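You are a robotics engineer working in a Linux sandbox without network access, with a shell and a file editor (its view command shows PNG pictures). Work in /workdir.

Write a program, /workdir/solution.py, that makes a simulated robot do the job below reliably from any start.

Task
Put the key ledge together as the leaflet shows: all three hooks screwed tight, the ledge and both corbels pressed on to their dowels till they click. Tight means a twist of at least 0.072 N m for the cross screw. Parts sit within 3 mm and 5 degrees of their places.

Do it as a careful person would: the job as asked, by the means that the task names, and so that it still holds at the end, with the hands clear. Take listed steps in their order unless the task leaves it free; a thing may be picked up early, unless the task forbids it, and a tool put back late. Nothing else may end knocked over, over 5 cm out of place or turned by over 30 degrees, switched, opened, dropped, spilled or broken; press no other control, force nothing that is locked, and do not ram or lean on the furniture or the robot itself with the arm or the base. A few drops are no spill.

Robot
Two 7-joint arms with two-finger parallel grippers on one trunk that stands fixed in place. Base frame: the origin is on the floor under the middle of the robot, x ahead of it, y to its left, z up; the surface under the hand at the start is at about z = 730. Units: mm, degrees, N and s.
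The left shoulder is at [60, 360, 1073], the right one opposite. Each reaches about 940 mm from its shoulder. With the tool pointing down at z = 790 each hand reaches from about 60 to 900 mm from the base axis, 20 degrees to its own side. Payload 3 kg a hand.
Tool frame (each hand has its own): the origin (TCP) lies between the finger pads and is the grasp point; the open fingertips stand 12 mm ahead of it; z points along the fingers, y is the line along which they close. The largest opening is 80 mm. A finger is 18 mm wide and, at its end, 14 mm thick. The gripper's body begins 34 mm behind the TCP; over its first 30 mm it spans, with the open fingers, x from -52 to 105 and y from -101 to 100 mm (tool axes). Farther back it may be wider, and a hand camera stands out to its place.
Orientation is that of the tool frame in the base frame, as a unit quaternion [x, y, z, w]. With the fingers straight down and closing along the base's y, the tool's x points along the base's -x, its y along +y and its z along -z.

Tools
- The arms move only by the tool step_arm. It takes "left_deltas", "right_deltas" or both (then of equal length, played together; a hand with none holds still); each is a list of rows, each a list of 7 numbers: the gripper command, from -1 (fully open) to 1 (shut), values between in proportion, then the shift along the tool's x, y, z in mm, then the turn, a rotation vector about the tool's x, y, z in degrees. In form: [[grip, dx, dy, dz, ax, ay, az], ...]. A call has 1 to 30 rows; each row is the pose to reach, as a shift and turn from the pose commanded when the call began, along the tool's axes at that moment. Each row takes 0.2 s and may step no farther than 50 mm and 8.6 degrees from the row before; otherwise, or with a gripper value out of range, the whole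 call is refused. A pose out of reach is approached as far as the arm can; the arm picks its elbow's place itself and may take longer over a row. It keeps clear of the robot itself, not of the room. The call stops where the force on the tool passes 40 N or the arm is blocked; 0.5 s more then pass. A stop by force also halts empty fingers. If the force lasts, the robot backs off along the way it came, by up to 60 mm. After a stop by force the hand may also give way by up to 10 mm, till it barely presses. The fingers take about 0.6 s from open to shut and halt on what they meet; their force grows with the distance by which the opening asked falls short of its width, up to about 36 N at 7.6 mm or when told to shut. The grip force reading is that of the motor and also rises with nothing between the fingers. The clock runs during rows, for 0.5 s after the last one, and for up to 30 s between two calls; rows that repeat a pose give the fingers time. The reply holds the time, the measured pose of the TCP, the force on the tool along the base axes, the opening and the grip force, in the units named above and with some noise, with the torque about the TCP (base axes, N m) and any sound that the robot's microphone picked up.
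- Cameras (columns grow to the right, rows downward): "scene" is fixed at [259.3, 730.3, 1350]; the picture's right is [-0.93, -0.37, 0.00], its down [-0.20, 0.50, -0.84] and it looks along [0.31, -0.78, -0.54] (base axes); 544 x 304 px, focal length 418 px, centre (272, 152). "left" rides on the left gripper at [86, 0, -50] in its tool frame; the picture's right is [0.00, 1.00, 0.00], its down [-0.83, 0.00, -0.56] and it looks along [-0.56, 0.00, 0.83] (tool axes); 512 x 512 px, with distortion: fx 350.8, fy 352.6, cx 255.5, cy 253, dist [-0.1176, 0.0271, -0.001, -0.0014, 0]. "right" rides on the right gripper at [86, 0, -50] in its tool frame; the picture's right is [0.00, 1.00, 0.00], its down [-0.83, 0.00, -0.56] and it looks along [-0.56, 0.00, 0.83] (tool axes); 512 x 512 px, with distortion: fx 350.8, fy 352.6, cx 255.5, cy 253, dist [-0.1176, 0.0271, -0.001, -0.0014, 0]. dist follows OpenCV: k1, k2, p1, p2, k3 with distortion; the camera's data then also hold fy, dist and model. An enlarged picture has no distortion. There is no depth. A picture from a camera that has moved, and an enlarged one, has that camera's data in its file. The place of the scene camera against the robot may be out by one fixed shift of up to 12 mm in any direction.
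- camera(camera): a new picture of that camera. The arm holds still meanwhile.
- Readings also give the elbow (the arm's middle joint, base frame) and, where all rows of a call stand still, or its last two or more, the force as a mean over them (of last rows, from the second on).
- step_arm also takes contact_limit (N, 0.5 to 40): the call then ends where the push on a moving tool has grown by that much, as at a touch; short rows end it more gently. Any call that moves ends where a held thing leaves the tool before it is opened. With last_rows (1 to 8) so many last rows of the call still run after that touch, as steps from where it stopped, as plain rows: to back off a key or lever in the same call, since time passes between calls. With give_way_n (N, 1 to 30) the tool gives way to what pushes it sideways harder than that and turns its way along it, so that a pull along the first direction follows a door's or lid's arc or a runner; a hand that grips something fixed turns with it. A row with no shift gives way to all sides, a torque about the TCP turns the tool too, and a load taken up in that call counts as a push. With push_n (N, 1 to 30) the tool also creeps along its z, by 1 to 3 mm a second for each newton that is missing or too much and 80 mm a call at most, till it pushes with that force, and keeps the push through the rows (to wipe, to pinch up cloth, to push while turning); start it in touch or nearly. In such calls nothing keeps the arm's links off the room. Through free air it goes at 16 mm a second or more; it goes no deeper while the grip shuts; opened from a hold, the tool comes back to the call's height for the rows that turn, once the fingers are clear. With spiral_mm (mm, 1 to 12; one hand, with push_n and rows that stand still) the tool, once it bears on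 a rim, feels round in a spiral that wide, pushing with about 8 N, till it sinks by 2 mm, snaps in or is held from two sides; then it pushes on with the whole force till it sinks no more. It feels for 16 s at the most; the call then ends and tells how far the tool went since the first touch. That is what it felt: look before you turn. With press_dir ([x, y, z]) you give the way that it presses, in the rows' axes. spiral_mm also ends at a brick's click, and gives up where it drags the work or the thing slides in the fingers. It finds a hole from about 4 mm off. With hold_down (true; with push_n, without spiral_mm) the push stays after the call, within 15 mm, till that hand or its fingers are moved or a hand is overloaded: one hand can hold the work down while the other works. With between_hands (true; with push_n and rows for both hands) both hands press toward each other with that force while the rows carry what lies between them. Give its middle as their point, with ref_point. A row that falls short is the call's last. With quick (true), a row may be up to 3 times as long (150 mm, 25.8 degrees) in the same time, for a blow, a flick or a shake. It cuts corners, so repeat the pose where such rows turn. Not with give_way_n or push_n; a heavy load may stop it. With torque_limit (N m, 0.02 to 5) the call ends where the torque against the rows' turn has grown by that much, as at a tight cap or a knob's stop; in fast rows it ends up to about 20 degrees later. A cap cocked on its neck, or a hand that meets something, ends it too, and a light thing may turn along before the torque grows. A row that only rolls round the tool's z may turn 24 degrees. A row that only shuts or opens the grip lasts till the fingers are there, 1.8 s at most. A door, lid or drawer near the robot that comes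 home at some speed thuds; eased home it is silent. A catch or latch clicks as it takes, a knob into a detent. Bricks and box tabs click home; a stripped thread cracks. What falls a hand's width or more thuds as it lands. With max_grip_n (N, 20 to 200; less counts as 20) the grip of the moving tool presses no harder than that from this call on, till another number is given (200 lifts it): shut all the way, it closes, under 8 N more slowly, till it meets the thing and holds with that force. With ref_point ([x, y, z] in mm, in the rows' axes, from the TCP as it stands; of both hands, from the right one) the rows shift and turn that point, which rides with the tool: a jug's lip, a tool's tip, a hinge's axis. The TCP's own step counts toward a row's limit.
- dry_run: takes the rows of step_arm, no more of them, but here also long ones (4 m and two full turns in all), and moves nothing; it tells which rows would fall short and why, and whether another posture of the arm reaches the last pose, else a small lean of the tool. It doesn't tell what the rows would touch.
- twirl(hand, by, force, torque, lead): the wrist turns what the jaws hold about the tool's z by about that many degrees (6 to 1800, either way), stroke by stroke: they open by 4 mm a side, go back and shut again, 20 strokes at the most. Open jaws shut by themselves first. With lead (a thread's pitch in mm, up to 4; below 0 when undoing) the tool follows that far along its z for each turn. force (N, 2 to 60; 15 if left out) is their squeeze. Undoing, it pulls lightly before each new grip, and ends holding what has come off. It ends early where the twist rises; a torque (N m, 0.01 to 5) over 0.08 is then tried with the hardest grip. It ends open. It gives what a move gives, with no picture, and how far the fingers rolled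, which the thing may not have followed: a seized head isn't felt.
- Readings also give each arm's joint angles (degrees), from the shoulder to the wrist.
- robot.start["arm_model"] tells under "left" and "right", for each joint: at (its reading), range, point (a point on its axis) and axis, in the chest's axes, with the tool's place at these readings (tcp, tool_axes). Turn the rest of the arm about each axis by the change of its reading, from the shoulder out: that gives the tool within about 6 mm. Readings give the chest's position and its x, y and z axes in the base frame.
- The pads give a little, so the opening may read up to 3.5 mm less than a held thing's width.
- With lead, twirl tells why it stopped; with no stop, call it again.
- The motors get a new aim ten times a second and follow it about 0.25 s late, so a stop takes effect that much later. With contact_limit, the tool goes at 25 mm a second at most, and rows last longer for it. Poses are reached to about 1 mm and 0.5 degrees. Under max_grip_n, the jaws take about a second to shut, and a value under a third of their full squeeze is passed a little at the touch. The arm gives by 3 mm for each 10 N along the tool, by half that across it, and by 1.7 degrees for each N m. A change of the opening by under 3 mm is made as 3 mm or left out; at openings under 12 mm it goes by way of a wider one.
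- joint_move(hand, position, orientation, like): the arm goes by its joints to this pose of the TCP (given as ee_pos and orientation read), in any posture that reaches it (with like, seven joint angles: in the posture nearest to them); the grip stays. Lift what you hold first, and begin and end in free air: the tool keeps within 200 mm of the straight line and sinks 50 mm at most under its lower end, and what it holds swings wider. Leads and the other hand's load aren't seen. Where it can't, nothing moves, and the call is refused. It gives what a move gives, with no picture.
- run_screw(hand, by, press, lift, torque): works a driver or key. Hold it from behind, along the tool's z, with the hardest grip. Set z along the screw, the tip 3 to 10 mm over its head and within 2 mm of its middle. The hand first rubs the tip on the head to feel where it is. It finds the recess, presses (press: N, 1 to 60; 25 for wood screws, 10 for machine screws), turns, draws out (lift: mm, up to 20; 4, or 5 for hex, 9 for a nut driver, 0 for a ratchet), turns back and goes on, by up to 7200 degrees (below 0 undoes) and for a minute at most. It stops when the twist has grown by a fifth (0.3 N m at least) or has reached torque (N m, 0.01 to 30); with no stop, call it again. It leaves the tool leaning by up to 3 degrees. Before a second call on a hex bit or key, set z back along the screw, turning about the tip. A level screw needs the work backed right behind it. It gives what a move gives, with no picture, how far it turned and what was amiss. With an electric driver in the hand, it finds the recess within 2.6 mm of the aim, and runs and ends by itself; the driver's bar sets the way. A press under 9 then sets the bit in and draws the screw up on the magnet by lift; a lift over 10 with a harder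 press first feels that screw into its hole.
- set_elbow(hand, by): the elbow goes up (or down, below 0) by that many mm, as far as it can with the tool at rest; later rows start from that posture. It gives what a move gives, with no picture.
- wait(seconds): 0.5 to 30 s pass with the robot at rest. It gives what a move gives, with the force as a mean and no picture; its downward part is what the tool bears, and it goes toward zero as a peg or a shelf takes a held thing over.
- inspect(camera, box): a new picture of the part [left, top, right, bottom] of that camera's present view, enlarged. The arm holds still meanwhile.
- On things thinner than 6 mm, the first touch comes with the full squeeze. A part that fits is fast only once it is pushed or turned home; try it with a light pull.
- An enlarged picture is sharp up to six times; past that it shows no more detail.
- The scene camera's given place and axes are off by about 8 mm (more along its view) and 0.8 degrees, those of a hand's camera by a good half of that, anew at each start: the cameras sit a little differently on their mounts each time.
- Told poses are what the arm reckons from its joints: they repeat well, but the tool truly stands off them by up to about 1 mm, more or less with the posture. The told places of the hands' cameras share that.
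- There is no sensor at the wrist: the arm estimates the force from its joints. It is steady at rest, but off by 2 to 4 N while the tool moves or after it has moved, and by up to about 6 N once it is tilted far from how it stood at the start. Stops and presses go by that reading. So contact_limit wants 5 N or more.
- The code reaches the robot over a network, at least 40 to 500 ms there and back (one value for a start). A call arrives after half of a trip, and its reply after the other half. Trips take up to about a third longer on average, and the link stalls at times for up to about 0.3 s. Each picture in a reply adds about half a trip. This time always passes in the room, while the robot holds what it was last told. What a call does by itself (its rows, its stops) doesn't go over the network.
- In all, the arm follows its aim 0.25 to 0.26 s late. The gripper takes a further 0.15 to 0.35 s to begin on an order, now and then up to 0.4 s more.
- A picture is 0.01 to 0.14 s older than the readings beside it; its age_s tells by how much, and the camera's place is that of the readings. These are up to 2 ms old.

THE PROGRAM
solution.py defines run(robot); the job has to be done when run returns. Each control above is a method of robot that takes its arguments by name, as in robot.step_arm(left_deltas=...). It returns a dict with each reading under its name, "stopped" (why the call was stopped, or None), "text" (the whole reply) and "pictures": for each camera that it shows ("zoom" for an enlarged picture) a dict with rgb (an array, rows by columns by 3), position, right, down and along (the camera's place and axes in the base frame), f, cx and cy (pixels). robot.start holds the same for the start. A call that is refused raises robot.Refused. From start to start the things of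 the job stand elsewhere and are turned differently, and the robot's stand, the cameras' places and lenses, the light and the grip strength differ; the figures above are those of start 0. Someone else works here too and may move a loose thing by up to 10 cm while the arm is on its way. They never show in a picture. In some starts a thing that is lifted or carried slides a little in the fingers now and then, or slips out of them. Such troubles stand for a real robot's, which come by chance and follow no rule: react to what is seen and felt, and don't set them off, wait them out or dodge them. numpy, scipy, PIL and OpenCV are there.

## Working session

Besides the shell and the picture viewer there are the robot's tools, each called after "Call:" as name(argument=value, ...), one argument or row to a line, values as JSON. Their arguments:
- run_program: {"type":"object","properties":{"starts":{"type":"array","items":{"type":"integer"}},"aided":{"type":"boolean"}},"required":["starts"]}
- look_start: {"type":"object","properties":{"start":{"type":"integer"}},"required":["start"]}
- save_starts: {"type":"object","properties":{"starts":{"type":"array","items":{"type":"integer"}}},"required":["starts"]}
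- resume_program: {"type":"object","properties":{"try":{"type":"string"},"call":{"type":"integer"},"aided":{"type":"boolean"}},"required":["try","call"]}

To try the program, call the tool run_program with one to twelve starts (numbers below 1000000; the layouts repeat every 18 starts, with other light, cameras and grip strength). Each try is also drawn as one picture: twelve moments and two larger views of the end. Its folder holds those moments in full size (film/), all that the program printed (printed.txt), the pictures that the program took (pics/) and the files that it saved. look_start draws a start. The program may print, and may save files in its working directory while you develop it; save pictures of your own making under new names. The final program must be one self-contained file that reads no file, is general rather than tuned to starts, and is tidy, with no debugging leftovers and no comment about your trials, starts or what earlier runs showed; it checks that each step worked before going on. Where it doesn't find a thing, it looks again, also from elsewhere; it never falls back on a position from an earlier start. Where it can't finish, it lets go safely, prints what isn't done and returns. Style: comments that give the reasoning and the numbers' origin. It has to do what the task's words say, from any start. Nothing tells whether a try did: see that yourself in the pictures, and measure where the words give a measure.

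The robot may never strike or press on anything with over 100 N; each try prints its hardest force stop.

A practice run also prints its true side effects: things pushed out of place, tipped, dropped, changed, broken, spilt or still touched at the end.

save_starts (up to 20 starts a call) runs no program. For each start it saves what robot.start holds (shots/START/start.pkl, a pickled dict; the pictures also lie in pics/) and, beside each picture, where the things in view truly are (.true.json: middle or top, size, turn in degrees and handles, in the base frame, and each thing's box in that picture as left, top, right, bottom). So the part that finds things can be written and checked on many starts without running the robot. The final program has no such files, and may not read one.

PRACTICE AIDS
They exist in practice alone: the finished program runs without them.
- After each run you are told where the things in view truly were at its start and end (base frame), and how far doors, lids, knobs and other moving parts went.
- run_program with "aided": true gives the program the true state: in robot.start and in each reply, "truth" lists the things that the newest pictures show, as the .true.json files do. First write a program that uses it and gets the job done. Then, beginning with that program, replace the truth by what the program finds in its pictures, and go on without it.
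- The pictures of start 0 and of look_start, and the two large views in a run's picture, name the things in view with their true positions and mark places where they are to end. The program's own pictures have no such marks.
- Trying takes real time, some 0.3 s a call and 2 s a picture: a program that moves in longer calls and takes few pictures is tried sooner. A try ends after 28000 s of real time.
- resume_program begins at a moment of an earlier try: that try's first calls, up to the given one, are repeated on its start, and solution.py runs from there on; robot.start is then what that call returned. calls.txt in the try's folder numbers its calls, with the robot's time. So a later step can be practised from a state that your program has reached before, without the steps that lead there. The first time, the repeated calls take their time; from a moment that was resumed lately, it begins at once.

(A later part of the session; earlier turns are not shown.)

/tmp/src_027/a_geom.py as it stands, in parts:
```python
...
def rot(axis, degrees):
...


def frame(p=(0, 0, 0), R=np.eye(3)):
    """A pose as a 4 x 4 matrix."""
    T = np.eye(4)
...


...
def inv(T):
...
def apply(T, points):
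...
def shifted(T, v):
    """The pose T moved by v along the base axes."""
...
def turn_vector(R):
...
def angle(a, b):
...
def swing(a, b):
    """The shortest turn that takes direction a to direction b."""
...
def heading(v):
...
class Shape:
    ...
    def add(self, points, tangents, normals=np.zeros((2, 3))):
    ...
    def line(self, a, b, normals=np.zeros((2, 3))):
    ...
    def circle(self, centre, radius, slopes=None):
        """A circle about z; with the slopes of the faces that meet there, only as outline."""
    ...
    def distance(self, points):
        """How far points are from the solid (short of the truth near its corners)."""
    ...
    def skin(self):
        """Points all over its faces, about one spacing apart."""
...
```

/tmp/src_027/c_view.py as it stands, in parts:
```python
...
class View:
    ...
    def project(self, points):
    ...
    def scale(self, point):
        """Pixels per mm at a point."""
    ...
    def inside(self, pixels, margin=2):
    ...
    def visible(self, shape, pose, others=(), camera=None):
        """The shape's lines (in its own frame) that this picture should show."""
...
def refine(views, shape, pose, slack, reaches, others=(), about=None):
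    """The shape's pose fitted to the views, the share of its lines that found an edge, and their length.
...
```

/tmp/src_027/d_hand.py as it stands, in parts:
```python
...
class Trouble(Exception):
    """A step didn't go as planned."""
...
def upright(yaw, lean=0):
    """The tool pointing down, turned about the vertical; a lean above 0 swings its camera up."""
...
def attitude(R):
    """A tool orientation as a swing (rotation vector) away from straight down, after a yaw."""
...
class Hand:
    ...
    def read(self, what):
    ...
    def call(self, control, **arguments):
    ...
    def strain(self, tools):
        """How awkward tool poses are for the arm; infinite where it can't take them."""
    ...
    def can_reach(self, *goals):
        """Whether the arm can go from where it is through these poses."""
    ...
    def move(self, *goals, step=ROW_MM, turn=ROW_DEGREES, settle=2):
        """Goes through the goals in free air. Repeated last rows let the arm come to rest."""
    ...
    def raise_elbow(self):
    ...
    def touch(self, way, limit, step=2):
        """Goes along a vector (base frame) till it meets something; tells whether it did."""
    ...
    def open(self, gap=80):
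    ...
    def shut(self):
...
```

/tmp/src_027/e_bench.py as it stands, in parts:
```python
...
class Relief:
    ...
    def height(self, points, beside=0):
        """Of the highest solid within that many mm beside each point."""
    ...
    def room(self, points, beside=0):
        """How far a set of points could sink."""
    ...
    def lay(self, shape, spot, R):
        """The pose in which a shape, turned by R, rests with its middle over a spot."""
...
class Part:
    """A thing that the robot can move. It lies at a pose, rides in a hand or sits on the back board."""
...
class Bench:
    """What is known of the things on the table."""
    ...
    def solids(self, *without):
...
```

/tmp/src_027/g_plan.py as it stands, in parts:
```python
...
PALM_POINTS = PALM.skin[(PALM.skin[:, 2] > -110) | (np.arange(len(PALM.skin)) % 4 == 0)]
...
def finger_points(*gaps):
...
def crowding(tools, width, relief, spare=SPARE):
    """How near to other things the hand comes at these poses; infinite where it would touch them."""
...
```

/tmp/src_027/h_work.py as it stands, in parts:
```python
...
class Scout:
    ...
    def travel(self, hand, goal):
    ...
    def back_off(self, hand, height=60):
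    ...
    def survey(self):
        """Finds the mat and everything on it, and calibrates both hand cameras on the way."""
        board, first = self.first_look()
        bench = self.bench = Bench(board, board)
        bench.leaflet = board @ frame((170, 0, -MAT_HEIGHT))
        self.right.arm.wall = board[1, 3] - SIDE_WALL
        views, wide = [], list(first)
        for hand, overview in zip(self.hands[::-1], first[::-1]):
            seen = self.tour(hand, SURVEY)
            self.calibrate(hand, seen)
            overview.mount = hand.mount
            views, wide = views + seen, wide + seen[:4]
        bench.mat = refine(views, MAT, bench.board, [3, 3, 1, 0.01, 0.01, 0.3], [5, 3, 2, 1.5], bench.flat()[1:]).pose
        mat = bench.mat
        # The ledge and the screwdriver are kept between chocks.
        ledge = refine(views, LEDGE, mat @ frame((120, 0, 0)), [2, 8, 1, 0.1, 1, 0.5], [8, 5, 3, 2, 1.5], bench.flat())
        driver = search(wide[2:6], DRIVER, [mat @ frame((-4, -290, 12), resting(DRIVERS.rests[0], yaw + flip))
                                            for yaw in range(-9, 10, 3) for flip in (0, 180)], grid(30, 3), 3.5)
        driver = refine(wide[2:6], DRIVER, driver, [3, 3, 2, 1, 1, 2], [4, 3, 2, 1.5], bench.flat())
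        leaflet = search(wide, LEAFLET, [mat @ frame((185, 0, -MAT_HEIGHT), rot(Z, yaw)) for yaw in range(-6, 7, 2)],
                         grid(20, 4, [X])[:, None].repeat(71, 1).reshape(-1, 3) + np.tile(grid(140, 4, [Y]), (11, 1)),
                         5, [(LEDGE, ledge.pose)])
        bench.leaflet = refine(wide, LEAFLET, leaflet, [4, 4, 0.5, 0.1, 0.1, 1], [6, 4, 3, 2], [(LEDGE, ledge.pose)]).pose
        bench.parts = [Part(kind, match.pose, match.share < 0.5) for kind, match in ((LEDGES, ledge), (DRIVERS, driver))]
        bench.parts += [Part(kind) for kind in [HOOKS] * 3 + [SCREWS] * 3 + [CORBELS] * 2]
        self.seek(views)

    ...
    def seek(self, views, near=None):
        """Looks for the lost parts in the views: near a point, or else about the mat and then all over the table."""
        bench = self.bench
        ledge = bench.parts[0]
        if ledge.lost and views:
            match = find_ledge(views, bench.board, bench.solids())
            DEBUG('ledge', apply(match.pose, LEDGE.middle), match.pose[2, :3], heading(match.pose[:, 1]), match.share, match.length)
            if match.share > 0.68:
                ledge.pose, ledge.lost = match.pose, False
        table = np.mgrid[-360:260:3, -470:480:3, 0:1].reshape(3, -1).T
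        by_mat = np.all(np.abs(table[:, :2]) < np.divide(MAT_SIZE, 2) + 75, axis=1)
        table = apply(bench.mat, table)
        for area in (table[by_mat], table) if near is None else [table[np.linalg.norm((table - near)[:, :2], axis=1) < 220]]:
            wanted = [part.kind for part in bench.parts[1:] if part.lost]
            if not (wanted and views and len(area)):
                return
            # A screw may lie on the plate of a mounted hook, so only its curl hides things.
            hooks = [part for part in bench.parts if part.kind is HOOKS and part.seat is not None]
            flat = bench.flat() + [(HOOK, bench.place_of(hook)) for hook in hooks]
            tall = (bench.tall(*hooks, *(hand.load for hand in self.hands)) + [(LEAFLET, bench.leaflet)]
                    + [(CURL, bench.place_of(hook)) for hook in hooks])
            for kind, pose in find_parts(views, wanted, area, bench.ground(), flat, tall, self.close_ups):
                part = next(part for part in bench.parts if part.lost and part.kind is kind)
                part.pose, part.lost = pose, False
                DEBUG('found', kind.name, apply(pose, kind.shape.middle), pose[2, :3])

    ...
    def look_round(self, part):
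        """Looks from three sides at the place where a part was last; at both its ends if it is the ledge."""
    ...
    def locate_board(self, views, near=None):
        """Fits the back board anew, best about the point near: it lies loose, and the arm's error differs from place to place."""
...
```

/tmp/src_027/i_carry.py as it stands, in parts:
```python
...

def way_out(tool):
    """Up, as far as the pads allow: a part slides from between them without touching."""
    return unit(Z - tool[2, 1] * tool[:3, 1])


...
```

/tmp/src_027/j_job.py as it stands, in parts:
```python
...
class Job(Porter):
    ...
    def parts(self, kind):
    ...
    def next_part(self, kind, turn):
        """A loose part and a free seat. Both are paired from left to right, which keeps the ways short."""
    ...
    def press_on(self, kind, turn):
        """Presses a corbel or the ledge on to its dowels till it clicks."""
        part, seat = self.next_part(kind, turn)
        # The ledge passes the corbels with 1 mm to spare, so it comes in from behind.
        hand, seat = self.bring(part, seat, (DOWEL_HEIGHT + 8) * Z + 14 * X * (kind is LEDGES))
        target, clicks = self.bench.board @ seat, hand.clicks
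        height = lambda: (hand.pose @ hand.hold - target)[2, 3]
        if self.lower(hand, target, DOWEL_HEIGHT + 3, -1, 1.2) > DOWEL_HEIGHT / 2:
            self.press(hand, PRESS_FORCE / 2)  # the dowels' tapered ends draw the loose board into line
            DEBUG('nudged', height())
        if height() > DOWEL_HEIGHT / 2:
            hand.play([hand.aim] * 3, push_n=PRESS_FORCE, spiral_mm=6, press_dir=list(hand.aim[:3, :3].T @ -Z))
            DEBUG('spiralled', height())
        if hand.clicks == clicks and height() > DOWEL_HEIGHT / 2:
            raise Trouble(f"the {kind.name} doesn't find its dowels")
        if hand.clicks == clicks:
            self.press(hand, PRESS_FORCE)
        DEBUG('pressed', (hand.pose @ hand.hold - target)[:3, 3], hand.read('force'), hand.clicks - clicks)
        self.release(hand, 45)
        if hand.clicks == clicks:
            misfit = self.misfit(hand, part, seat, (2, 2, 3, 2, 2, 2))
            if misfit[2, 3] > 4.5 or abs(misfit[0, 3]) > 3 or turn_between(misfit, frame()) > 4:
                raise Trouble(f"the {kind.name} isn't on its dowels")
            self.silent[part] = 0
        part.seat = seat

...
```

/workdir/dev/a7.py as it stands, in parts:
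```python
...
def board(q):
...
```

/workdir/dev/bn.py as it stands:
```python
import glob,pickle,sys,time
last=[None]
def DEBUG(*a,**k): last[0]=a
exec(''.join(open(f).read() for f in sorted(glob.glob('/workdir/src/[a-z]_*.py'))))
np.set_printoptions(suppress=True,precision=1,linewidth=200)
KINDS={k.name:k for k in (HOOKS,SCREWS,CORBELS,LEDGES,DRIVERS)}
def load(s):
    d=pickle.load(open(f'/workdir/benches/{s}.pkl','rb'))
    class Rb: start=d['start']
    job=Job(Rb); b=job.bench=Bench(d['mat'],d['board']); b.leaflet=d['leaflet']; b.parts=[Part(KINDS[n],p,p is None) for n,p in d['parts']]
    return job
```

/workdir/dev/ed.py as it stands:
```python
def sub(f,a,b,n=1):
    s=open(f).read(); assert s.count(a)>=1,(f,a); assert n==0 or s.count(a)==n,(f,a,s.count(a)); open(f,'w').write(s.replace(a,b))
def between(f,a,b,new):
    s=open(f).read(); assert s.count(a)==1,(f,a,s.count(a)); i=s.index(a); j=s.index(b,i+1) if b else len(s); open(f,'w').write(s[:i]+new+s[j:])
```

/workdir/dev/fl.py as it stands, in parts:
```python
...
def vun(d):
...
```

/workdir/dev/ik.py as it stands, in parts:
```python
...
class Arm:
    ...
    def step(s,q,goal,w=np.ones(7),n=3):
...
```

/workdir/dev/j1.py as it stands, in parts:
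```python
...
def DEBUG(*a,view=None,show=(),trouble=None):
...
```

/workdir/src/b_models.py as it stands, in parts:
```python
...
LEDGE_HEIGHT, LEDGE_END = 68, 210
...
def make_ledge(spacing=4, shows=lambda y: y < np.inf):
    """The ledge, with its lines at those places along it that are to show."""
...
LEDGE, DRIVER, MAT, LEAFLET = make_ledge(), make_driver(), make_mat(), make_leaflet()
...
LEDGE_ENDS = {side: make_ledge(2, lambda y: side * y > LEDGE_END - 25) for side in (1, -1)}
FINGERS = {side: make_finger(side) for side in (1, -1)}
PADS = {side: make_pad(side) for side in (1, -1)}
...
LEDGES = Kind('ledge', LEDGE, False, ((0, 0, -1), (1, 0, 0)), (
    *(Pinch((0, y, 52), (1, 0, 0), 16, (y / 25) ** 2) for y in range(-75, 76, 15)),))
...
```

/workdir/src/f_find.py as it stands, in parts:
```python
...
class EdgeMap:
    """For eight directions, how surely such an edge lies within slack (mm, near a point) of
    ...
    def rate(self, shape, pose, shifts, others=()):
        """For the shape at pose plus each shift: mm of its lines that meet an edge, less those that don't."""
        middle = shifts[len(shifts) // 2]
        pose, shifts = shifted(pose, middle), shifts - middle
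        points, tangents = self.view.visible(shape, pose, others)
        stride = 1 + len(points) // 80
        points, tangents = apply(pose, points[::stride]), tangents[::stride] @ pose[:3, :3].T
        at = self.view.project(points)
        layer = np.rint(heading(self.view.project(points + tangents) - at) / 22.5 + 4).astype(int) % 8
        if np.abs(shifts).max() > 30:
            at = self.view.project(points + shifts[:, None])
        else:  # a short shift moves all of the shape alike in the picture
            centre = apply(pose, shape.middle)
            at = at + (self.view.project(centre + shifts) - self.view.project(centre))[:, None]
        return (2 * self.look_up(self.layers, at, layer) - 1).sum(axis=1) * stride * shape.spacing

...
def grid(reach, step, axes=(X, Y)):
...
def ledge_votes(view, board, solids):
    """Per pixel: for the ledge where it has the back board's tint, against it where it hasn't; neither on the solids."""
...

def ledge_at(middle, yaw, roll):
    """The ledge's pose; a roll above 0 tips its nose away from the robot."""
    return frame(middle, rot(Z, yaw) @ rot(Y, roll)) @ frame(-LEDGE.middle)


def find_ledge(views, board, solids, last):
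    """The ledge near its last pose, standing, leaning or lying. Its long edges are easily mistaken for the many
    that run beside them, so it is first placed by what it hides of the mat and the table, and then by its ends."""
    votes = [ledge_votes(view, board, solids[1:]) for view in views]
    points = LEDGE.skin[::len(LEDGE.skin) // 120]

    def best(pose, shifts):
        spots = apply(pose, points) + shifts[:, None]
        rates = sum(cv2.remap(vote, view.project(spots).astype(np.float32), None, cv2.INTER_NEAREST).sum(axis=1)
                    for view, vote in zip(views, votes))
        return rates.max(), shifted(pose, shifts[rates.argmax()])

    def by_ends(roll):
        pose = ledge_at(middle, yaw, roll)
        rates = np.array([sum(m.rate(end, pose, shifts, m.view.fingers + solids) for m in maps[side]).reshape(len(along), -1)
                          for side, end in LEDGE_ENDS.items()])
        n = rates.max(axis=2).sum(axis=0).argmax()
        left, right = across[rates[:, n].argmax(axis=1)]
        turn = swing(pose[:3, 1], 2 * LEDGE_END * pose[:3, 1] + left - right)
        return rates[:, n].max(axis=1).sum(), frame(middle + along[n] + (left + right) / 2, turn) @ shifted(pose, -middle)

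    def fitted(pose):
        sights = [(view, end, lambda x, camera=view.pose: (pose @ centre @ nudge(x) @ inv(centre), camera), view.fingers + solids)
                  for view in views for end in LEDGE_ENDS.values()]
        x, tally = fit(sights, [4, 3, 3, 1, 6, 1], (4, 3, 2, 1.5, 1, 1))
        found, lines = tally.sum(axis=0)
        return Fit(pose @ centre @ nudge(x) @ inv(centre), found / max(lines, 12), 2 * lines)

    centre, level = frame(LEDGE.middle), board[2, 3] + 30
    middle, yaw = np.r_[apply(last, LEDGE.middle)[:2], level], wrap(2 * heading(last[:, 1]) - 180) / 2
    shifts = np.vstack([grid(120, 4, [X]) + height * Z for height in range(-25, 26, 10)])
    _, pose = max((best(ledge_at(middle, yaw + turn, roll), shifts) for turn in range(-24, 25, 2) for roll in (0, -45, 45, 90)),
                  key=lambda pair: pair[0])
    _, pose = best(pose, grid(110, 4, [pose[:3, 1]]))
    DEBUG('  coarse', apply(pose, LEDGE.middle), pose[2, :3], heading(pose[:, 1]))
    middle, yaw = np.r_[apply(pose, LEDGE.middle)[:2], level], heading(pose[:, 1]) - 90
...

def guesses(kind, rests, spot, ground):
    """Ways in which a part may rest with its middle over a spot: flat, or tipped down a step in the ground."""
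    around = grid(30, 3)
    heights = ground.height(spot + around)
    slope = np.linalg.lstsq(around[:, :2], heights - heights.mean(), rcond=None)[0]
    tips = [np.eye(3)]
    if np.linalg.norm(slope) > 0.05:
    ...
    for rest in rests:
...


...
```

```bash
cd /workdir; cat > /tmp/e1.py <<'E'
exec(open('dev/ed.py').read())
between('src/f_find.py','def ledge_at(','def guesses(','''def ledge_at(middle, yaw, roll):
    """The ledge's pose; a roll above 0 tips its nose away from the robot."""
    return frame(middle, rot(Z, yaw) @ rot(Y, roll)) @ frame(-LEDGE.middle)


def rolled(ledge, degrees):
    return ledge @ ledge_at(LEDGE.middle, 0, degrees)


def ledge_by_colour(views, board, solids, last):
    """The ledge's long edges are easily mistaken for the many that run beside them,
    so it is first placed, roughly, by what it hides of the mat and the table."""
    votes = [ledge_votes(view, board, solids[1:]) for view in views]
    points = LEDGE.skin[::len(LEDGE.skin) // 120]

    def best(pose, shifts):
        spots = apply(pose, points) + shifts[:, None]
        rates = sum(cv2.remap(vote, view.project(spots).astype(np.float32), None, cv2.INTER_NEAREST).sum(axis=1)
                    for view, vote in zip(views, votes))
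        return rates.max(), shifted(pose, shifts[rates.argmax()])

    middle, yaw = np.r_[apply(last, LEDGE.middle)[:2], board[2, 3] + 30], heading(last[:, 1]) % 180 - 90
    across = np.vstack([grid(100, 4, [X]) + height * Z for height in range(-25, 16, 10)])
    _, pose = max((best(ledge_at(middle, yaw + turn, roll), across)
                   for turn in range(-24, 25, 2) for roll in (0, -45, 45, 90)), key=lambda pair: pair[0])
    _, pose = best(pose, grid(100, 4, [pose[:3, 1]]))
    DEBUG('  coarse', apply(pose, LEDGE.middle), pose[2, :3], heading(pose[:, 1]))
    return ledge_at(np.r_[apply(pose, LEDGE.middle)[:2], middle[2]], heading(pose[:, 1]) - 90, 0)


def ledge_by_ends(views, poses, slack, reach, solids):
    """The poses, with each end shifted to where its lines lie best on the views' edges; the best first."""
    axis, middle = poses[0][:3, 1], apply(poses[0], LEDGE.middle)
    along, across = grid(0.7 * reach, slack, [axis]), grid(reach, 0.8 * slack, [np.cross(axis, Z), Z])
    shifts = (along[:, None] + across).reshape(-1, 3)
    maps = {side: [EdgeMap(view, end, slack, solids[1:2]) for view in views if view.inside(view.project(end))]
            for side in LEDGE_ENDS for end in [middle + side * LEDGE_END * axis]}
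    rated = []
    for pose in poses:
        rates = np.reshape([sum((m.rate(end, pose, shifts, m.view.fingers + solids) for m in maps[side]), -1e-3 * np.abs(shifts).sum(axis=1))
                            for side, end in LEDGE_ENDS.items()], (2, len(along), -1))
        n = rates.max(axis=2).sum(axis=0).argmax()
        left, right = across[rates[:, n].argmax(axis=1)]
        middle, turn = apply(pose, LEDGE.middle), swing(axis, 2 * LEDGE_END * axis + left - right)
        rated.append((rates[:, n].max(axis=1).sum(), frame(middle + along[n] + (left + right) / 2, turn) @ shifted(pose, -middle)))
    DEBUG('    ', [round(r) for r, _ in rated])
    return [pose for _, pose in sorted(rated, key=lambda pair: -pair[0])]


def find_ledge(views, board, solids, last):
    """The ledge near its last pose, standing, leaning or lying."""
    rough = ledge_by_colour(views, board, solids, last)
    poses = ledge_by_ends(views, [rolled(rough, roll) for roll in range(-90, 90, 15)], 4, 32, solids)
    # Only a finer search tells its round nose from its square foot.
    poses = ledge_by_ends(views, [rolled(pose, roll + flip) for pose in poses[:3] for roll in (-6, 0, 6) for flip in (0, 180)], 1.5, 8, solids)
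    return max((refine(views, LEDGE_ENDS2, pose, [3, 3, 3, 1, 6, 1], (2.5, 2, 1.5, 1, 1), solids, pose @ frame(LEDGE.middle))
                for pose in poses[:4]), key=worth)


''')
sub('src/b_models.py','FINGERS = {side:','LEDGE_ENDS2 = make_ledge(2, lambda y: np.abs(y) > LEDGE_END - 25)\nFINGERS = {side:')
E
python3 /tmp/e1.py; (OMP_NUM_THREADS=1 timeout 200 python3 dev/fl2.py 0 -v > /tmp/o0.txt 2>&1 & OMP_NUM_THREADS=1 timeout 200 python3 dev/fl2.py 1 -v > /tmp/o1.txt 2>&1; wait); cat /tmp/o0.txt /tmp/o1.txt | cut -c1-200
```

```text
  coarse [792.6 -40.5 753.9] [0.7 0.  0.7] 89.51
     [322, 585, 804, 603, 404, 34, -43, -95, -110, 9, 27, 103]
     [670, 482, 856, 736, 359, 310, 59, 6, -36, -87, -77, -238, -223, -199, -19, -70, 120, -23]
0 386 6 found [800.  -36.5 751.8] 118 89.2 0.85 1564.0 [([800.0, -36.0, 751.0], -91.0, 118)] 2.9
  coarse [794.5 -38.8 744. ] [0.7 0.  0.7] 89.14
     [302, 576, 814, 551, 315, 97, 1, -120, -108, -32, 0, 101]
     [706, 523, 868, 694, 475, 346, -88, -56, 82, 60, 284, 143, 264, 44, 204, -26, -18, -139]
0 519 6 found [799.6 -36.2 752.2] 118 89.2 0.93 1438.0 [([800.0, -36.0, 751.0], -91.0, 118)] 2.5
  coarse [795.8  64.4 743.2] [0.7 0.  0.7] 90.26
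     [600, 639, 1149, 740, 620, 546, 490, 482, 482, 537, 506, 639]
     [192, 260, 629, 623, 652, 760, 239, 320, -25, 55, 180, 68, 196, 193, 207, 243, 239, 263]
1 623 14 found [782.7  70.7 764.4] -56 94.4 0.48 2214.0 [([766.0, 67.0, 766.0], -90.0, 57)] 5.9
  coarse [729.   14.  773.4] [0. 0. 1.] 90.01
     [249, 246, 336, 362, 284, 751, 869, 581, 298, 237, 213, 185]
     [615, 605, 799, 745, 454, 525, 134, -31, 218, 166, 373, 375, 249, 243, 84, 36, -73, -186]
2 339 6 found [729.6  16.8 772.6] 0 90.1 0.92 1232.0 [([730.0, 17.0, 772.0], -90.0, 0)] 2.7
  coarse [745.3  18.  743. ] [0.7 0.  0.7] 91.96
     [853, 972, 506, 273, -37, -63, -78, -106, 3, 370, 450, 579]
     [803, 808, 655, 404, 460, 251, 357, 476, 460, 626, 595, 768, 192, 189, 294, 238, 384, 316]
2 462 6 found [738.1  17.  762.2] 95 89.9 0.94 1364.0 [([738.0, 17.0, 762.0], -90.0, 96)] 2.7
  coarse [815.5  60.6 743.7] [0. 0. 1.] 90.37
     [454, 168, -45, 59, 10, 99, 10, 124, 312, 405, 462, 605]
     [479, 391, 397, 391, 262, 295, 279, 226, 390, 292, 444, 363, 183, 188, 88, -9, 18, -88]
3 339 6 found [791.1  67.5 758.3] 69 90.4 0.85 1250.0 [([791.0, 68.0, 758.0], -90.0, 69)] 2.6
  coarse [736.  -89.4 773.6] [0. 0. 1.] 90.32
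     [79, 123, 142, 265, 249, 611, 789, 428, 209, 116, 117, 72]
     [531, 498, 634, 650, 325, 492, 55, -49, 98, 78, 349, 325, 152, 208, 16, -35, -95, -132]
5 452 6 found [736.1 -82.8 769.1] 0 90.5 0.76 1082.0 [([736.0, -83.0, 772.0], -89.0, 0)] 2.5
  coarse [828.8 -85.6 753.3] [0.7 0.  0.7] 90.02
     [389, 510, 772, 528, 162, -51, -51, 16, 269, 407, 372, 347]
     [122, 280, 495, 486, 518, 511, 204, 41, 96, 3, 0, -123, 146, 235, 194, 269, 192, 223]
9 377 6 found [818.  -82.5 765.3] -57 89.7 0.86 1132.0 [([816.0, -83.0, 766.0], -90.0, 57)] 2.5
  coarse [ 713.5 -117.4  763.4] [0. 0. 1.] 89.84
     [138, 135, 140, 158, 214, 196, 206, 162, 135, 134, 115, 105]
     [73, 33, 82, 52, 128, 146, 102, 95, 123, 143, 126, 144, 84, 94, 157, 112, 163, 178]
25 2056 3 found [ 715.  -132.8  773.2] -8 89.9 0.96 188.0 [([712.0, -133.0, 772.0], -90.0, 0)] 1.1
  coarse [906.4  90.5 783.1] [0.7 0.  0.7] 65.51
     [-54, 465, 673, 176, -302, -313, -248, -305, -48, -155, -297, -303]
     [305, 371, 319, 443, 124, 225, 104, 123, 365, 408, 352, 351, -70, 3, -169, -30, -316, -287]
0 464 14 found [926.1  91.9 773.7] -71 70.2 0.54 1208.0 [([800.0, -36.0, 751.0], -91.0, 118)] 7.0
  coarse [771.8  60.4 764. ] [0.7 0.  0.7] 90.26
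     [445, 588, 855, 605, 248, -17, -41, -56, 71, 223, 298, 342]
     [273, 473, 639, 631, 682, 466, 396, 227, 133, 32, -56, -198, 197, 250, 283, 311, 317, 427]
1 548 6 found [767.1  67.1 766.3] -57 90.1 0.85 1126.0 [([766.0, 67.0, 766.0], -90.0, 57)] 2.5
  coarse [777.7  61.2 753.4] [0.7 0.  0.7] 90.16
     [382, 552, 785, 563, 175, 36, 6, 43, 131, 253, 328, 344]
     [205, 429, 608, 679, 624, 556, 348, 343, 56, -48, -63, -215, 153, 188, 205, 356, 253, 409]
1 686 6 found [769.2  67.3 764.6] -57 89.5 0.7 1220.0 [([766.0, 67.0, 766.0], -90.0, 57)] 2.6
  coarse [744.6  14.9 753.1] [0.7 0.  0.7] 88.16
     [900, 1024, 432, 260, 104, -6, -16, 61, 85, 380, 475, 627]
     [809, 855, 689, 540, 502, 341, 382, 496, 635, 778, 840, 985, 12, -42, 4, -17, -20, 54]
2 412 6 found [738.   17.  762.1] 95 89.9 0.92 1494.0 [([738.0, 17.0, 762.0], -90.0, 96)] 2.8
  coarse [806.2  67.4 743.7] [0.7 0.  0.7] 87.92
     [524, 289, 127, -58, 52, -79, -29, 142, 164, 435, 691, 705]
     [741, 665, 648, 642, 430, 483, 496, 346, 623, 506, 723, 662, 443, 373, 230, 147, 101, 36]
3 283 6 found [791.6  67.6 758.1] 68 90.2 0.76 1214.0 [([791.0, 68.0, 758.0], -90.0, 69)] 2.7
  coarse [697.5 -93.6 743.7] [0.7 0.  0.7] 89.6
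     [352, 298, 188, 237, 280, 364, 316, 289, 235, 197, 218, 245]
     [15, -135, 120, 1, 132, 85, -105, -149, -72, -139, -65, -162, 66, 13, 52, -105, -59, -283]
5 376 6 found [709.8 -82.8 782.6] -13 86.0 0.43 1192.0 [([719.0, -83.0, 772.0], -90.0, 0)] 2.4
  coarse [831.4 -86.2 753.3] [0.7 0.  0.7] 89.9
     [410, 540, 725, 420, 54, -38, 5, 28, 274, 284, 377, 358]
     [121, 203, 412, 387, 462, 452, -156, -175, -182, -228, -153, -235, 313, 267, -3, -28, -61, -180]
9 321 6 found [823.5 -82.6 762. ] 123 89.2 0.66 1226.0 [([816.0, -83.0, 766.0], -90.0, 57)] 2.4
  coarse [828.  -86.3 753.2] [0.7 0.  0.7] 92.08
     [372, 501, 841, 521, 127, 21, 34, 1, 171, 379, 364, 383]
     [192, 376, 494, 506, 568, 444, 307, 220, 20, -48, -31, -181, -187, -237, -262, -331, -219, -278]
9 427 6 found [816.9 -82.3 766.2] -57 90.1 0.9 1166.0 [([816.0, -83.0, 766.0], -90.0, 57)] 2.6
  coarse [ 665.9 -113.5  783.1] [-0.7  0.   0.7] 78.01
     [250, 282, 245, 243, 143, 98, 197, 217, 216, 192, 201, 214]
     [55, 61, 102, 102, 131, 114, 120, 77, 172, 86, 151, 142, 94, 70, 127, 129, 135, 172]
25 2090 3 found [ 689.1 -111.2  755.5] -89 81.6 0.53 114.0 [([712.0, -133.0, 772.0], -90.0, 0)] 1.6
```

```bash
cd /workdir; cat > /tmp/l2.py <<'E'
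exec(open('/workdir/dev/fl.py').read().split("if __name__")[0])
cases=pickle.load(open('benches/ledges.pkl','rb'))
ims=[]
for s,t,mid,roll in ((5,376,(719.7,-82.8,772.7),0),(9,321,(816.6,-82.4,766.6),-57)):
    o=next(o for o in cases if o['s']==s and round(o['t'])==t)
    views=[vun(d) for d in o['views']]; b=Bench(o['mat'],o['board']); b.leaflet=o['leaflet']
    for n,p,l,s_ in o['parts']: b.parts.append(Part(KINDS[n],p,l)); b.parts[-1].seat=s_
    b.parts[0].lost=True; solids=b.solids(); pose=ledge_at(mid,0.1,roll); row=[]
    for v in views:
        for side,end in LEDGE_ENDS.items():
            e=apply(pose,(0,side*210,34))
            if v.inside(v.project(e)):
                m=EdgeMap(v,e,4,solids[1:2]); m2=EdgeMap(v,e,1.5,solids[1:2]); m3=EdgeMap(v,e,1.5)
                print(s,side,[round(float(k.rate(end,pose,np.zeros((1,3)),v.fingers+solids)[0])) for k in (m,m2,m3)],len(v.visible(end,pose,v.fingers+solids)[0])*2,round(v.scale(e),2))
                im=v.rgb[:,:,::-1].copy(); im=cv2.resize(im,None,fx=2,fy=2,interpolation=cv2.INTER_CUBIC)
                for u in v.project(apply(pose,v.visible(end,pose,v.fingers+solids)[0])): cv2.circle(im,(int(2*u[0]+1),int(2*u[1]+1)),1,(0,255,0),-1)
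                c=(2*v.project(e)).astype(int)+150; im=cv2.copyMakeBorder(im,150,150,150,150,0); row.append(im[c[1]-130:c[1]+130,c[0]-130:c[0]+130])
    ims.append(np.hstack((row+[0*row[0]]*8)[:8]))
cv2.imwrite('/tmp/m.png',np.vstack(ims))
E
timeout 100 python3 /tmp/l2.py
```

```text
5 -1 [59, 52, 52] 60 1.15
5 -1 [91, 65, 65] 114 1.26
5 1 [89, 76, 77] 96 0.7
5 -1 [188, 153, 153] 208 1.46
5 1 [79, 75, 75] 82 1.18
5 1 [172, 136, 136] 196 1.32
5 1 [198, 183, 183] 208 1.48
5 -1 [131, 120, 120] 134 0.7
9 -1 [92, 88, 88] 94 1.14
9 -1 [128, 115, 115] 134 1.31
9 1 [0, 0, 0] 0 0.7
9 -1 [182, 164, 184] 208 1.45
9 1 [115, 107, 107] 120 1.19
9 1 [185, 158, 159] 208 1.35
9 1 [180, 171, 188] 208 1.45
9 -1 [98, 85, 85] 104 0.71
```

View /tmp/m.png

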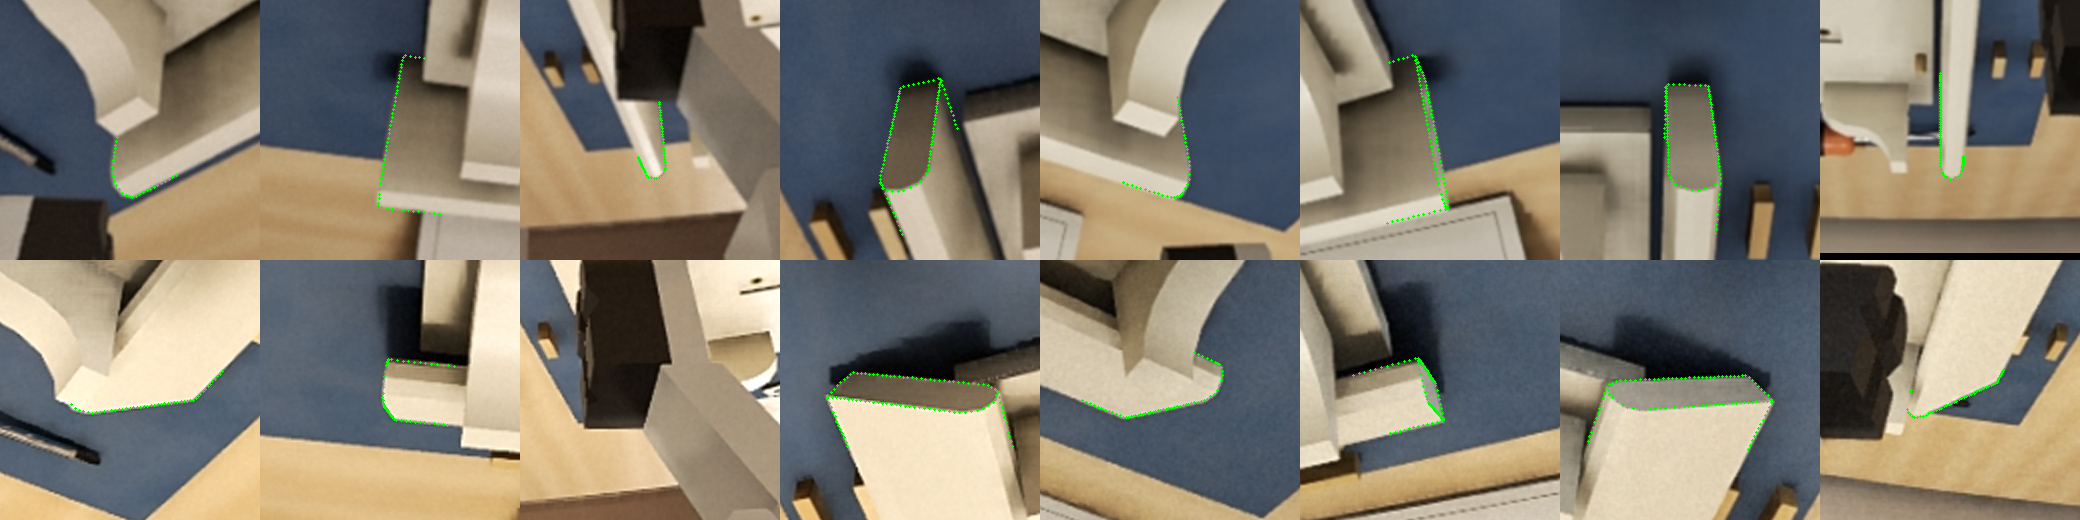

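```bash
cd /workdir; cat > /tmp/e1.py <<'E'
exec(open('dev/ed.py').read())
sub('src/f_find.py','''        else:  # a short shift moves all of the shape alike in the picture
            centre = apply(pose, shape.middle)
''','''        else:  # a short shift moves all of the lines alike in the picture
            centre = points.sum(axis=0) / max(len(points), 1)
''')
E
python3 /tmp/e1.py; (OMP_NUM_THREADS=1 timeout 200 python3 dev/fl2.py 0 > /tmp/o0.txt 2>&1 & OMP_NUM_THREADS=1 timeout 200 python3 dev/fl2.py 1 > /tmp/o1.txt 2>&1; wait); cat /tmp/o0.txt /tmp/o1.txt | cut -c1-200
```

```text
0 386 6 found [800.1 -36.5 751.7] 118 89.2 0.85 1556.0 [([800.0, -36.0, 751.0], -91.0, 118)] 3.0
0 519 6 found [799.6 -36.2 752.2] 118 89.2 0.93 1436.0 [([800.0, -36.0, 751.0], -91.0, 118)] 2.7
1 623 14 found [767.2  67.7 766. ] -58 90.2 0.86 2114.0 [([766.0, 67.0, 766.0], -90.0, 57)] 5.8
2 339 6 found [729.6  16.8 772.6] 0 90.1 0.93 1232.0 [([730.0, 17.0, 772.0], -90.0, 0)] 2.6
2 462 6 found [738.1  17.  762.3] 95 89.9 0.94 1364.0 [([738.0, 17.0, 762.0], -90.0, 96)] 2.6
3 339 6 found [791.1  67.5 758.3] 69 90.5 0.88 1250.0 [([791.0, 68.0, 758.0], -90.0, 69)] 2.6
5 452 6 found [736.1 -82.7 772.6] 0 90.5 0.88 1226.0 [([736.0, -83.0, 772.0], -89.0, 0)] 2.4
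9 377 6 found [816.4 -82.4 766.5] -57 90.1 0.95 1132.0 [([816.0, -83.0, 766.0], -90.0, 57)] 2.6
25 2056 3 found [ 716.4 -134.4  773.3] -11 90.0 0.88 256.0 [([712.0, -133.0, 772.0], -90.0, 0)] 1.1
0 464 14 found [926.4  91.5 773.5] -72 70.6 0.53 1192.0 [([800.0, -36.0, 751.0], -91.0, 118)] 7.4
1 548 6 found [766.9  67.  766.4] -57 90.1 0.87 1126.0 [([766.0, 67.0, 766.0], -90.0, 57)] 2.6
1 686 6 found [766.8  67.3 766.1] -57 90.1 0.88 1216.0 [([766.0, 67.0, 766.0], -90.0, 57)] 2.7
2 412 6 found [738.   17.  762.1] 95 89.9 0.92 1494.0 [([738.0, 17.0, 762.0], -90.0, 96)] 2.7
3 283 6 found [791.1  67.6 757.9] 68 90.4 0.82 1196.0 [([791.0, 68.0, 758.0], -90.0, 69)] 2.8
5 376 6 found [719.7 -82.8 772.7] 0 90.1 0.87 1100.0 [([719.0, -83.0, 772.0], -90.0, 0)] 2.5
9 321 6 found [816.6 -82.4 766.6] -57 90.1 0.95 1072.0 [([816.0, -83.0, 766.0], -90.0, 57)] 2.4
9 427 6 found [816.6 -82.3 766.4] -57 90.1 0.96 1166.0 [([816.0, -83.0, 766.0], -90.0, 57)] 2.6
25 2090 3 found [ 686.2 -112.6  757.6] -94 82.0 0.58 204.0 [([712.0, -133.0, 772.0], -90.0, 0)] 1.6
```

```bash
cd /workdir; cat > /tmp/e1.py <<'E'
exec(open('dev/ed.py').read())
sub('src/h_work.py','''        if ledge.lost and views:
            match = find_ledge(views, bench.board, bench.solids())
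''','''        if ledge.lost and views:
            match = find_ledge(views, bench.board, bench.solids(), ledge.pose)
''')
sub('src/h_work.py','if match.share > 0.68:\n                ledge.pose','if match.share > 0.7 and match.length > 500:\n                ledge.pose')
sub('src/h_work.py','''        bench = self.bench
        self.locate_board(views)
''','''        bench = self.bench
        with suppress(Trouble):  # a fallen part may hide it
            self.locate_board(views)
''')
open('src/g_plan.py','a').write('''

def end_tools(middles):
    """For tool poses midway along the ledge: those of the left and the right hand, shut, 6 mm off its ends."""
    return [middles @ frame(side * (LEDGE_END + 14 + 6) * Y) for side in (1, -1)]


def squeezes(ledge, target, hands, bench):
    """Tool poses (in the ledge's frame, midway along it) with which both hands can press on
    its ends here and at the target, the best first. Only the fingers' last 18 mm are flat on the
    back. Pressed between its middle and its nose, the ledge can only swing toward upright."""
    flat, slope, palm = (np.mgrid[-x:x:7j, 0:1, a:b:7j].reshape(3, -1).T for x, a, b in ((8, -6, 11), (10.5, -34, -9), (24, -40, -31)))
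    offers = []
    for lean, x, z in product(range(-60, 61, 10), range(-16, 17, 2), range(30, 67, 3)):
        grasp = frame((x, 0, z), ledge.pose[:3, :3].T @ upright(heading(ledge.pose[:, 1]) - 90, lean))
        points = apply(grasp, flat)
        points = points[LEDGE.distance(points) < 0]
        if len(points) > 0.3 * len(flat) and LEDGE.distance(apply(grasp, np.vstack([slope, palm]))).min() > 0:
            offers.append((np.linalg.norm(points.mean(axis=0) - 46 * Z) / 6 - 6 * len(points) / len(flat), grasp))
    costs, grasps = map(np.array, zip(*offers))
    for pose in (ledge.pose, target):
        for hand, tools in zip(hands, end_tools(pose @ grasps)):
            costs += (hand.strain(tools) + crowding(tools, 0, bench.relief(ledge), 0)) / 2
    return [grasps[n] for n in np.argsort(costs)[:30] if costs[n] < np.inf]
''')
open('src/i_carry.py','a').write('''
    # ---- with both hands

    def play_both(self, start, poses, **options):
        """Moves both hands as one body with a frame that goes from start through the poses."""
        rows = {}
        for hand in self.hands:
            own = frame(start[:3, 3], hand.aim[:3, :3])
            steps = [inv(own) @ pose @ inv(start) @ own for pose in poses]
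            rows[hand.name + '_deltas'] = [[hand.grip] + step[:3, 3].tolist() + turn_vector(step).tolist() for step in steps]
        reply = self.right.call('step_arm', ref_point=apply(inv(self.right.aim), start[:3, 3]).tolist(), **rows, **options)
        for hand in self.hands:
            hand.aim = hand.pose
        DEBUG('both', reply['stopped'], self.left.pose[:3, 3], self.right.pose[:3, 3], (self.left.pose + self.right.pose)[:3, 3] / 2 - poses[-1][:3, 3], self.left.read('force'), self.right.read('force'))
        return reply['stopped']

    def ledge_ways(self, ledge, rolls):
        """Ways for both hands to take the ledge to the free front of the table: its pose there and their middle's poses."""
        bench = self.bench
        relief = bench.relief(ledge)
        spots = apply(bench.mat, [(x, y, 0) for y in (0, -60, 60) for x in (-225, -250, -275)])
        spot = min(spots, key=lambda spot: (relief.height(spot + grid(250, 5) * (0.2, 1, 0)) > bench.mat[2, 3] - 5).sum())
        for roll in rolls:
            target = relief.lay(LEDGE, spot, rot(Z, heading(bench.mat[:, 0])) @ rot(Y, roll))
            for grasp in squeezes(ledge, target, self.hands, bench):
                start, end = ledge.pose @ grasp, target @ grasp
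                # However the ledge swings between the hands, it has to pass over the corbels.
                high = [frame(np.r_[pose[:2, 3], bench.mat[2, 3] + 140], pose[:3, :3]) for pose in (start, end)]
                stops = np.array([high[0], start, *high, end])
                if all(hand.can_reach(*tools) for hand, tools in zip(self.hands, end_tools(stops))):
                    yield target, stops[1:]

    def turn_ledge(self, ledge, rolls):
        """Both hands press on the ledge's ends, and set it down with the first of the rolls that they can give it."""
        target, stops = next(self.ledge_ways(ledge, rolls), (None, None))
        if target is None:
            raise Trouble("the hands can't get at the ledge's ends")
        start, up, over, end = stops
        DEBUG('squeeze', (inv(ledge.pose) @ start)[:3, 3], attitude(start)[0], attitude(end)[0], target[2, :3], target[:3, 3])
        for hand, tool in zip(self.hands, end_tools(start)):
            hand.shut()
            self.travel(hand, shifted(tool, 45 * Z))
            hand.raise_elbow()
            hand.move(shifted(tool, 30 * Z))
            if hand.touch(-30 * Z, 8, 4) and hand.pose[2, 3] - tool[2, 3] > 3:
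                raise Trouble('the fingers met something beside the ledge')
            hand.move(tool @ frame(-4 * hand.side * Y))
        ledge.lost = True
        self.squeeze_rows(start, up, over, end)
        ledge.pose = target
        for hand in self.hands:
            hand.move(hand.aim @ frame(12 * hand.side * Y), step=6)
        for hand in self.hands:
            self.back_off(hand)
            hand.open()
        self.look_round(ledge)

    def squeeze_rows(self, start, up, over, end):
        near = shifted(end, 10 * Z)
        poses = ([start] * 4 + [shifted(start, 8 * Z)] + line(shifted(start, 8 * Z), up, 40, 8) + line(up, over, 36, 8)
                 + line(over, near, 40, 8) + line(near, shifted(end, -2 * Z), 4, 8))
        self.play_both(start, poses, between_hands=True, push_n=SQUEEZE)

    def stand_up(self, ledge):
        """One hand can't stand a lying ledge up, for a finger would end under its foot. Where the
        two can't tip far enough at once, they first lay it flat where there is more room."""
        for _ in range(3):
            if ledge.lost:
                break
            if angle(ledge.pose[:3, 2], Z) < 25:
                return
            self.turn_ledge(ledge, (0, np.copysign(90, ledge.pose[0, 2])))
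        raise Trouble("the ledge doesn't stand up")
''')
sub('src/i_carry.py','def way_out(tool):','SQUEEZE = 14  # N between the hands; the ledge weighs about 3\n\n\ndef way_out(tool):')
sub('src/j_job.py','''        part, seat = self.next_part(kind, turn)
        # The ledge passes''','''        part, seat = self.next_part(kind, turn)
        if kind is LEDGES:
            self.focus = part
            self.stand_up(part)
        # The ledge passes''')
E
python3 /tmp/e1.py; cat > /tmp/p3.py <<'E'
exec(open('/workdir/dev/bn.py').read())
cases=pickle.load(open('benches/ledges.pkl','rb'))
for s,t,mid,roll in ((0,386,(800.1,-36.5,751.7),118),(1,548,(766.9,67,766.4),-57),(2,462,(738.1,17,762.3),95),(3,339,(791.1,67.5,758.3),69),(9,321,(816.6,-82.4,766.6),-57)):
    o=next(o for o in cases if o['s']==s and round(o['t'])==t)
    job=load(0); b=job.bench=Bench(o['mat'],o['board']); b.leaflet=o['leaflet']; job.right.arm.wall=b.mat[1,3]-600
    for n,p,l,s_ in o['parts']: b.parts.append(Part(KINDS[n],p,l)); b.parts[-1].seat=s_
    L=b.parts[0]; L.lost=False; L.pose=ledge_at(mid,0,roll)
    for k in range(3):
        t0=time.time(); w=next(job.ledge_ways(L,(0,np.copysign(90,L.pose[0,2]))),None)
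        if w is None: print(s,'NONE'); break
        tg,st=w; print(s,roll,(inv(L.pose)@st[0])[:3,3],attitude(st[0])[0],attitude(st[-1])[0],'target',tg[2,:3],tg[:3,3],round(time.time()-t0,1))
        L.pose=tg
        if tg[2,2]>0.9: break
    for r in (90,-90):
        L.pose=ledge_at(apply(tg,LEDGE.middle)*(1,1,0)+738*Z,0,r); w=next(job.ledge_ways(L,(0,)),None)
        print('    flat',r,None if w is None else ((inv(L.pose)@w[1][0])[:3,3],attitude(w[1][0])[0],attitude(w[1][-1])[0]))
E
timeout 250 python3 /tmp/p3.py
```

```text
0 NONETraceback (most recent call last):
  File "/tmp/p3.py", line 15, in <module>
    L.pose=ledge_at(apply(tg,LEDGE.middle)*(1,1,0)+738*Z,0,r); w=next(job.ledge_ways(L,(0,)),None)
                          ^^
NameError: name 'tg' is not defined. Did you mean: 't'?
```

```bash
cd /workdir; cat > /tmp/p4.py <<'E'
exec(open('/workdir/dev/bn.py').read())
cases=pickle.load(open('benches/ledges.pkl','rb'))
for s,t,mid,roll in ((0,386,(800.1,-36.5,751.7),118),(1,548,(766.9,67,766.4),-57),(2,462,(738.1,17,762.3),95),(3,339,(791.1,67.5,758.3),69),(9,321,(816.6,-82.4,766.6),-57)):
    o=next(o for o in cases if o['s']==s and round(o['t'])==t)
    job=load(0); b=job.bench=Bench(o['mat'],o['board']); b.leaflet=o['leaflet']; job.right.arm.wall=b.mat[1,3]-600
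    for n,p,l,s_ in o['parts']: b.parts.append(Part(KINDS[n],p,l)); b.parts[-1].seat=s_
    L=b.parts[0]; L.lost=False; L.pose=ledge_at(mid,0,roll)
    print(s,roll,'mat',b.mat[:3,3],'leaflet',apply(inv(b.mat),b.leaflet[:3,3]))
    rel=b.relief(L)
    for lean in range(-60,61,20):
        M=frame(np.add(mid,(0,0,6)),upright(0,lean))
        print('   ',lean,[(round(float(h.strain(T)),1),round(float(crowding(T[None],0,rel,0)[0]),1),round(float(rel.room(apply(T,PALM_POINTS),4))),round(float(rel.room(apply(T,finger_points(0)),1)))) for h,T in zip(job.hands,end_tools(M))])
for lean in range(-70,71,10):
    M=frame((420,0,780),upright(0,lean)); print(lean,[(round(float(h.strain(T)),1),round(float(apply(T,PALM_POINTS)[:,2].min()-730))) for h,T in zip(job.hands,end_tools(M))], [round(float(h.strain(T@frame(R=rot(Z,180)))),1) for h,T in zip(job.hands,end_tools(M))])
E
timeout 250 python3 /tmp/p4.py
```

```text
0 118 mat [645.2 -33.8 737.8] leaflet [186.7 -77.8  -7.3]
    -60 [(inf, inf, -41, 13), (inf, inf, -41, 12)]
    -40 [(2.9, inf, -6, 11), (inf, inf, -6, 11)]
    -20 [(0.4, 0.0, 31, 6), (0.4, 0.0, 31, 6)]
    0 [(0.0, 0.0, 42, 8), (0.0, 1.2, 14, 8)]
    20 [(inf, 0.0, 43, 9), (inf, inf, -30, 9)]
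    40 [(inf, inf, -37, 9), (inf, inf, -107, 9)]
    60 [(inf, inf, -1403, 6), (inf, inf, -1403, 6)]
1 -57 mat [695.7  67.6 737.6] leaflet [171.9 -22.3  -7.7]
    -60 [(inf, inf, -35, 21), (inf, inf, -34, 21)]
    -40 [(inf, inf, -23, 20), (3.2, inf, -22, 20)]
    -20 [(0.4, inf, -7, 21), (0.4, inf, -9, 21)]
    0 [(0.0, 1.5, 27, 23), (0.0, 1.8, 30, 23)]
    20 [(1.0, 0.0, 51, 21), (inf, 0.0, 48, 21)]
    40 [(inf, 2.0, 3, 20), (inf, 0.0, 24, 20)]
    60 [(inf, inf, -129, 21), (inf, inf, -121, 21)]
2 95 mat [645.   17.4 737.7] leaflet [190.9  89.   -6.9]
    -60 [(inf, inf, -41, 17), (inf, inf, -41, 17)]
    -40 [(inf, inf, -22, 16), (4.0, inf, -18, 16)]
    -20 [(0.4, 1.9, 11, 16), (0.4, 2.0, 13, 16)]
    0 [(0.0, 0.0, 51, 19), (0.0, 0.0, 51, 19)]
    20 [(0.4, 0.0, 46, 16), (0.4, 0.0, 43, 16)]
    40 [(inf, 2.0, 3, 16), (inf, 0.0, 31, 16)]
    60 [(inf, inf, -138, 17), (inf, 0.0, 16, 17)]
3 69 mat [695.3  66.5 737.7] leaflet [192.4  82.1  -7.9]
    -60 [(inf, inf, -42, 13), (inf, inf, -42, 13)]
    -40 [(inf, inf, -22, 12), (2.9, inf, -22, 12)]
    -20 [(0.4, 1.0, 16, 12), (0.4, 0.6, 8, 12)]
    0 [(0.0, 0.0, 47, 15), (0.0, 0.0, 47, 15)]
    20 [(inf, 0.0, 43, 12), (inf, 0.0, 39, 12)]
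    40 [(inf, inf, -7, 12), (inf, 0.0, 27, 12)]
    60 [(inf, inf, -148, 13), (inf, 2.0, 12, 13)]
9 -57 mat [745.4 -82.8 737.8] leaflet [188.9  75.2  -7.3]
    -60 [(inf, inf, -33, 21), (inf, inf, -33, 21)]
    -40 [(2.5, inf, -21, 20), (inf, inf, -22, 20)]
    -20 [(0.4, inf, -6, 21), (0.4, inf, -8, 21)]
    0 [(0.7, 1.3, 22, 23), (0.0, 1.6, 31, 23)]
    20 [(inf, 0.0, 51, 21), (inf, 0.0, 48, 21)]
    40 [(inf, 0.0, 36, 20), (inf, 0.0, 35, 20)]
    60 [(inf, inf, -124, 21), (inf, 2.0, 7, 21)]
-70 [(inf, -30), (inf, -30)] [inf, inf]
-60 [(inf, -11), (inf, -11)] [inf, inf]
-50 [(inf, 7), (inf, 7)] [inf, inf]
-40 [(inf, 24), (inf, 24)] [inf, inf]
-30 [(inf, 43), (inf, 43)] [inf, inf]
-20 [(1.2, 61), (1.2, 61)] [1.2, 1.2]
-10 [(0.2, 80), (0.2, 80)] [0.2, 0.2]
0 [(0.0, 84), (0.0, 84)] [0.0, 0.0]
10 [(0.1, 80), (0.1, 80)] [0.4, 0.4]
20 [(0.4, 75), (0.4, 75)] [0.9, 0.9]
30 [(1.0, 63), (1.0, 63)] [1.5, 1.5]
40 [(1.8, 51), (1.8, 51)] [2.4, 2.4]
50 [(3.2, 39), (3.2, 39)] [3.8, 3.8]
60 [(5.2, 27), (5.2, 27)] [5.8, 5.8]
70 [(8.1, 16), (8.1, 16)] [8.7, 8.7]
```

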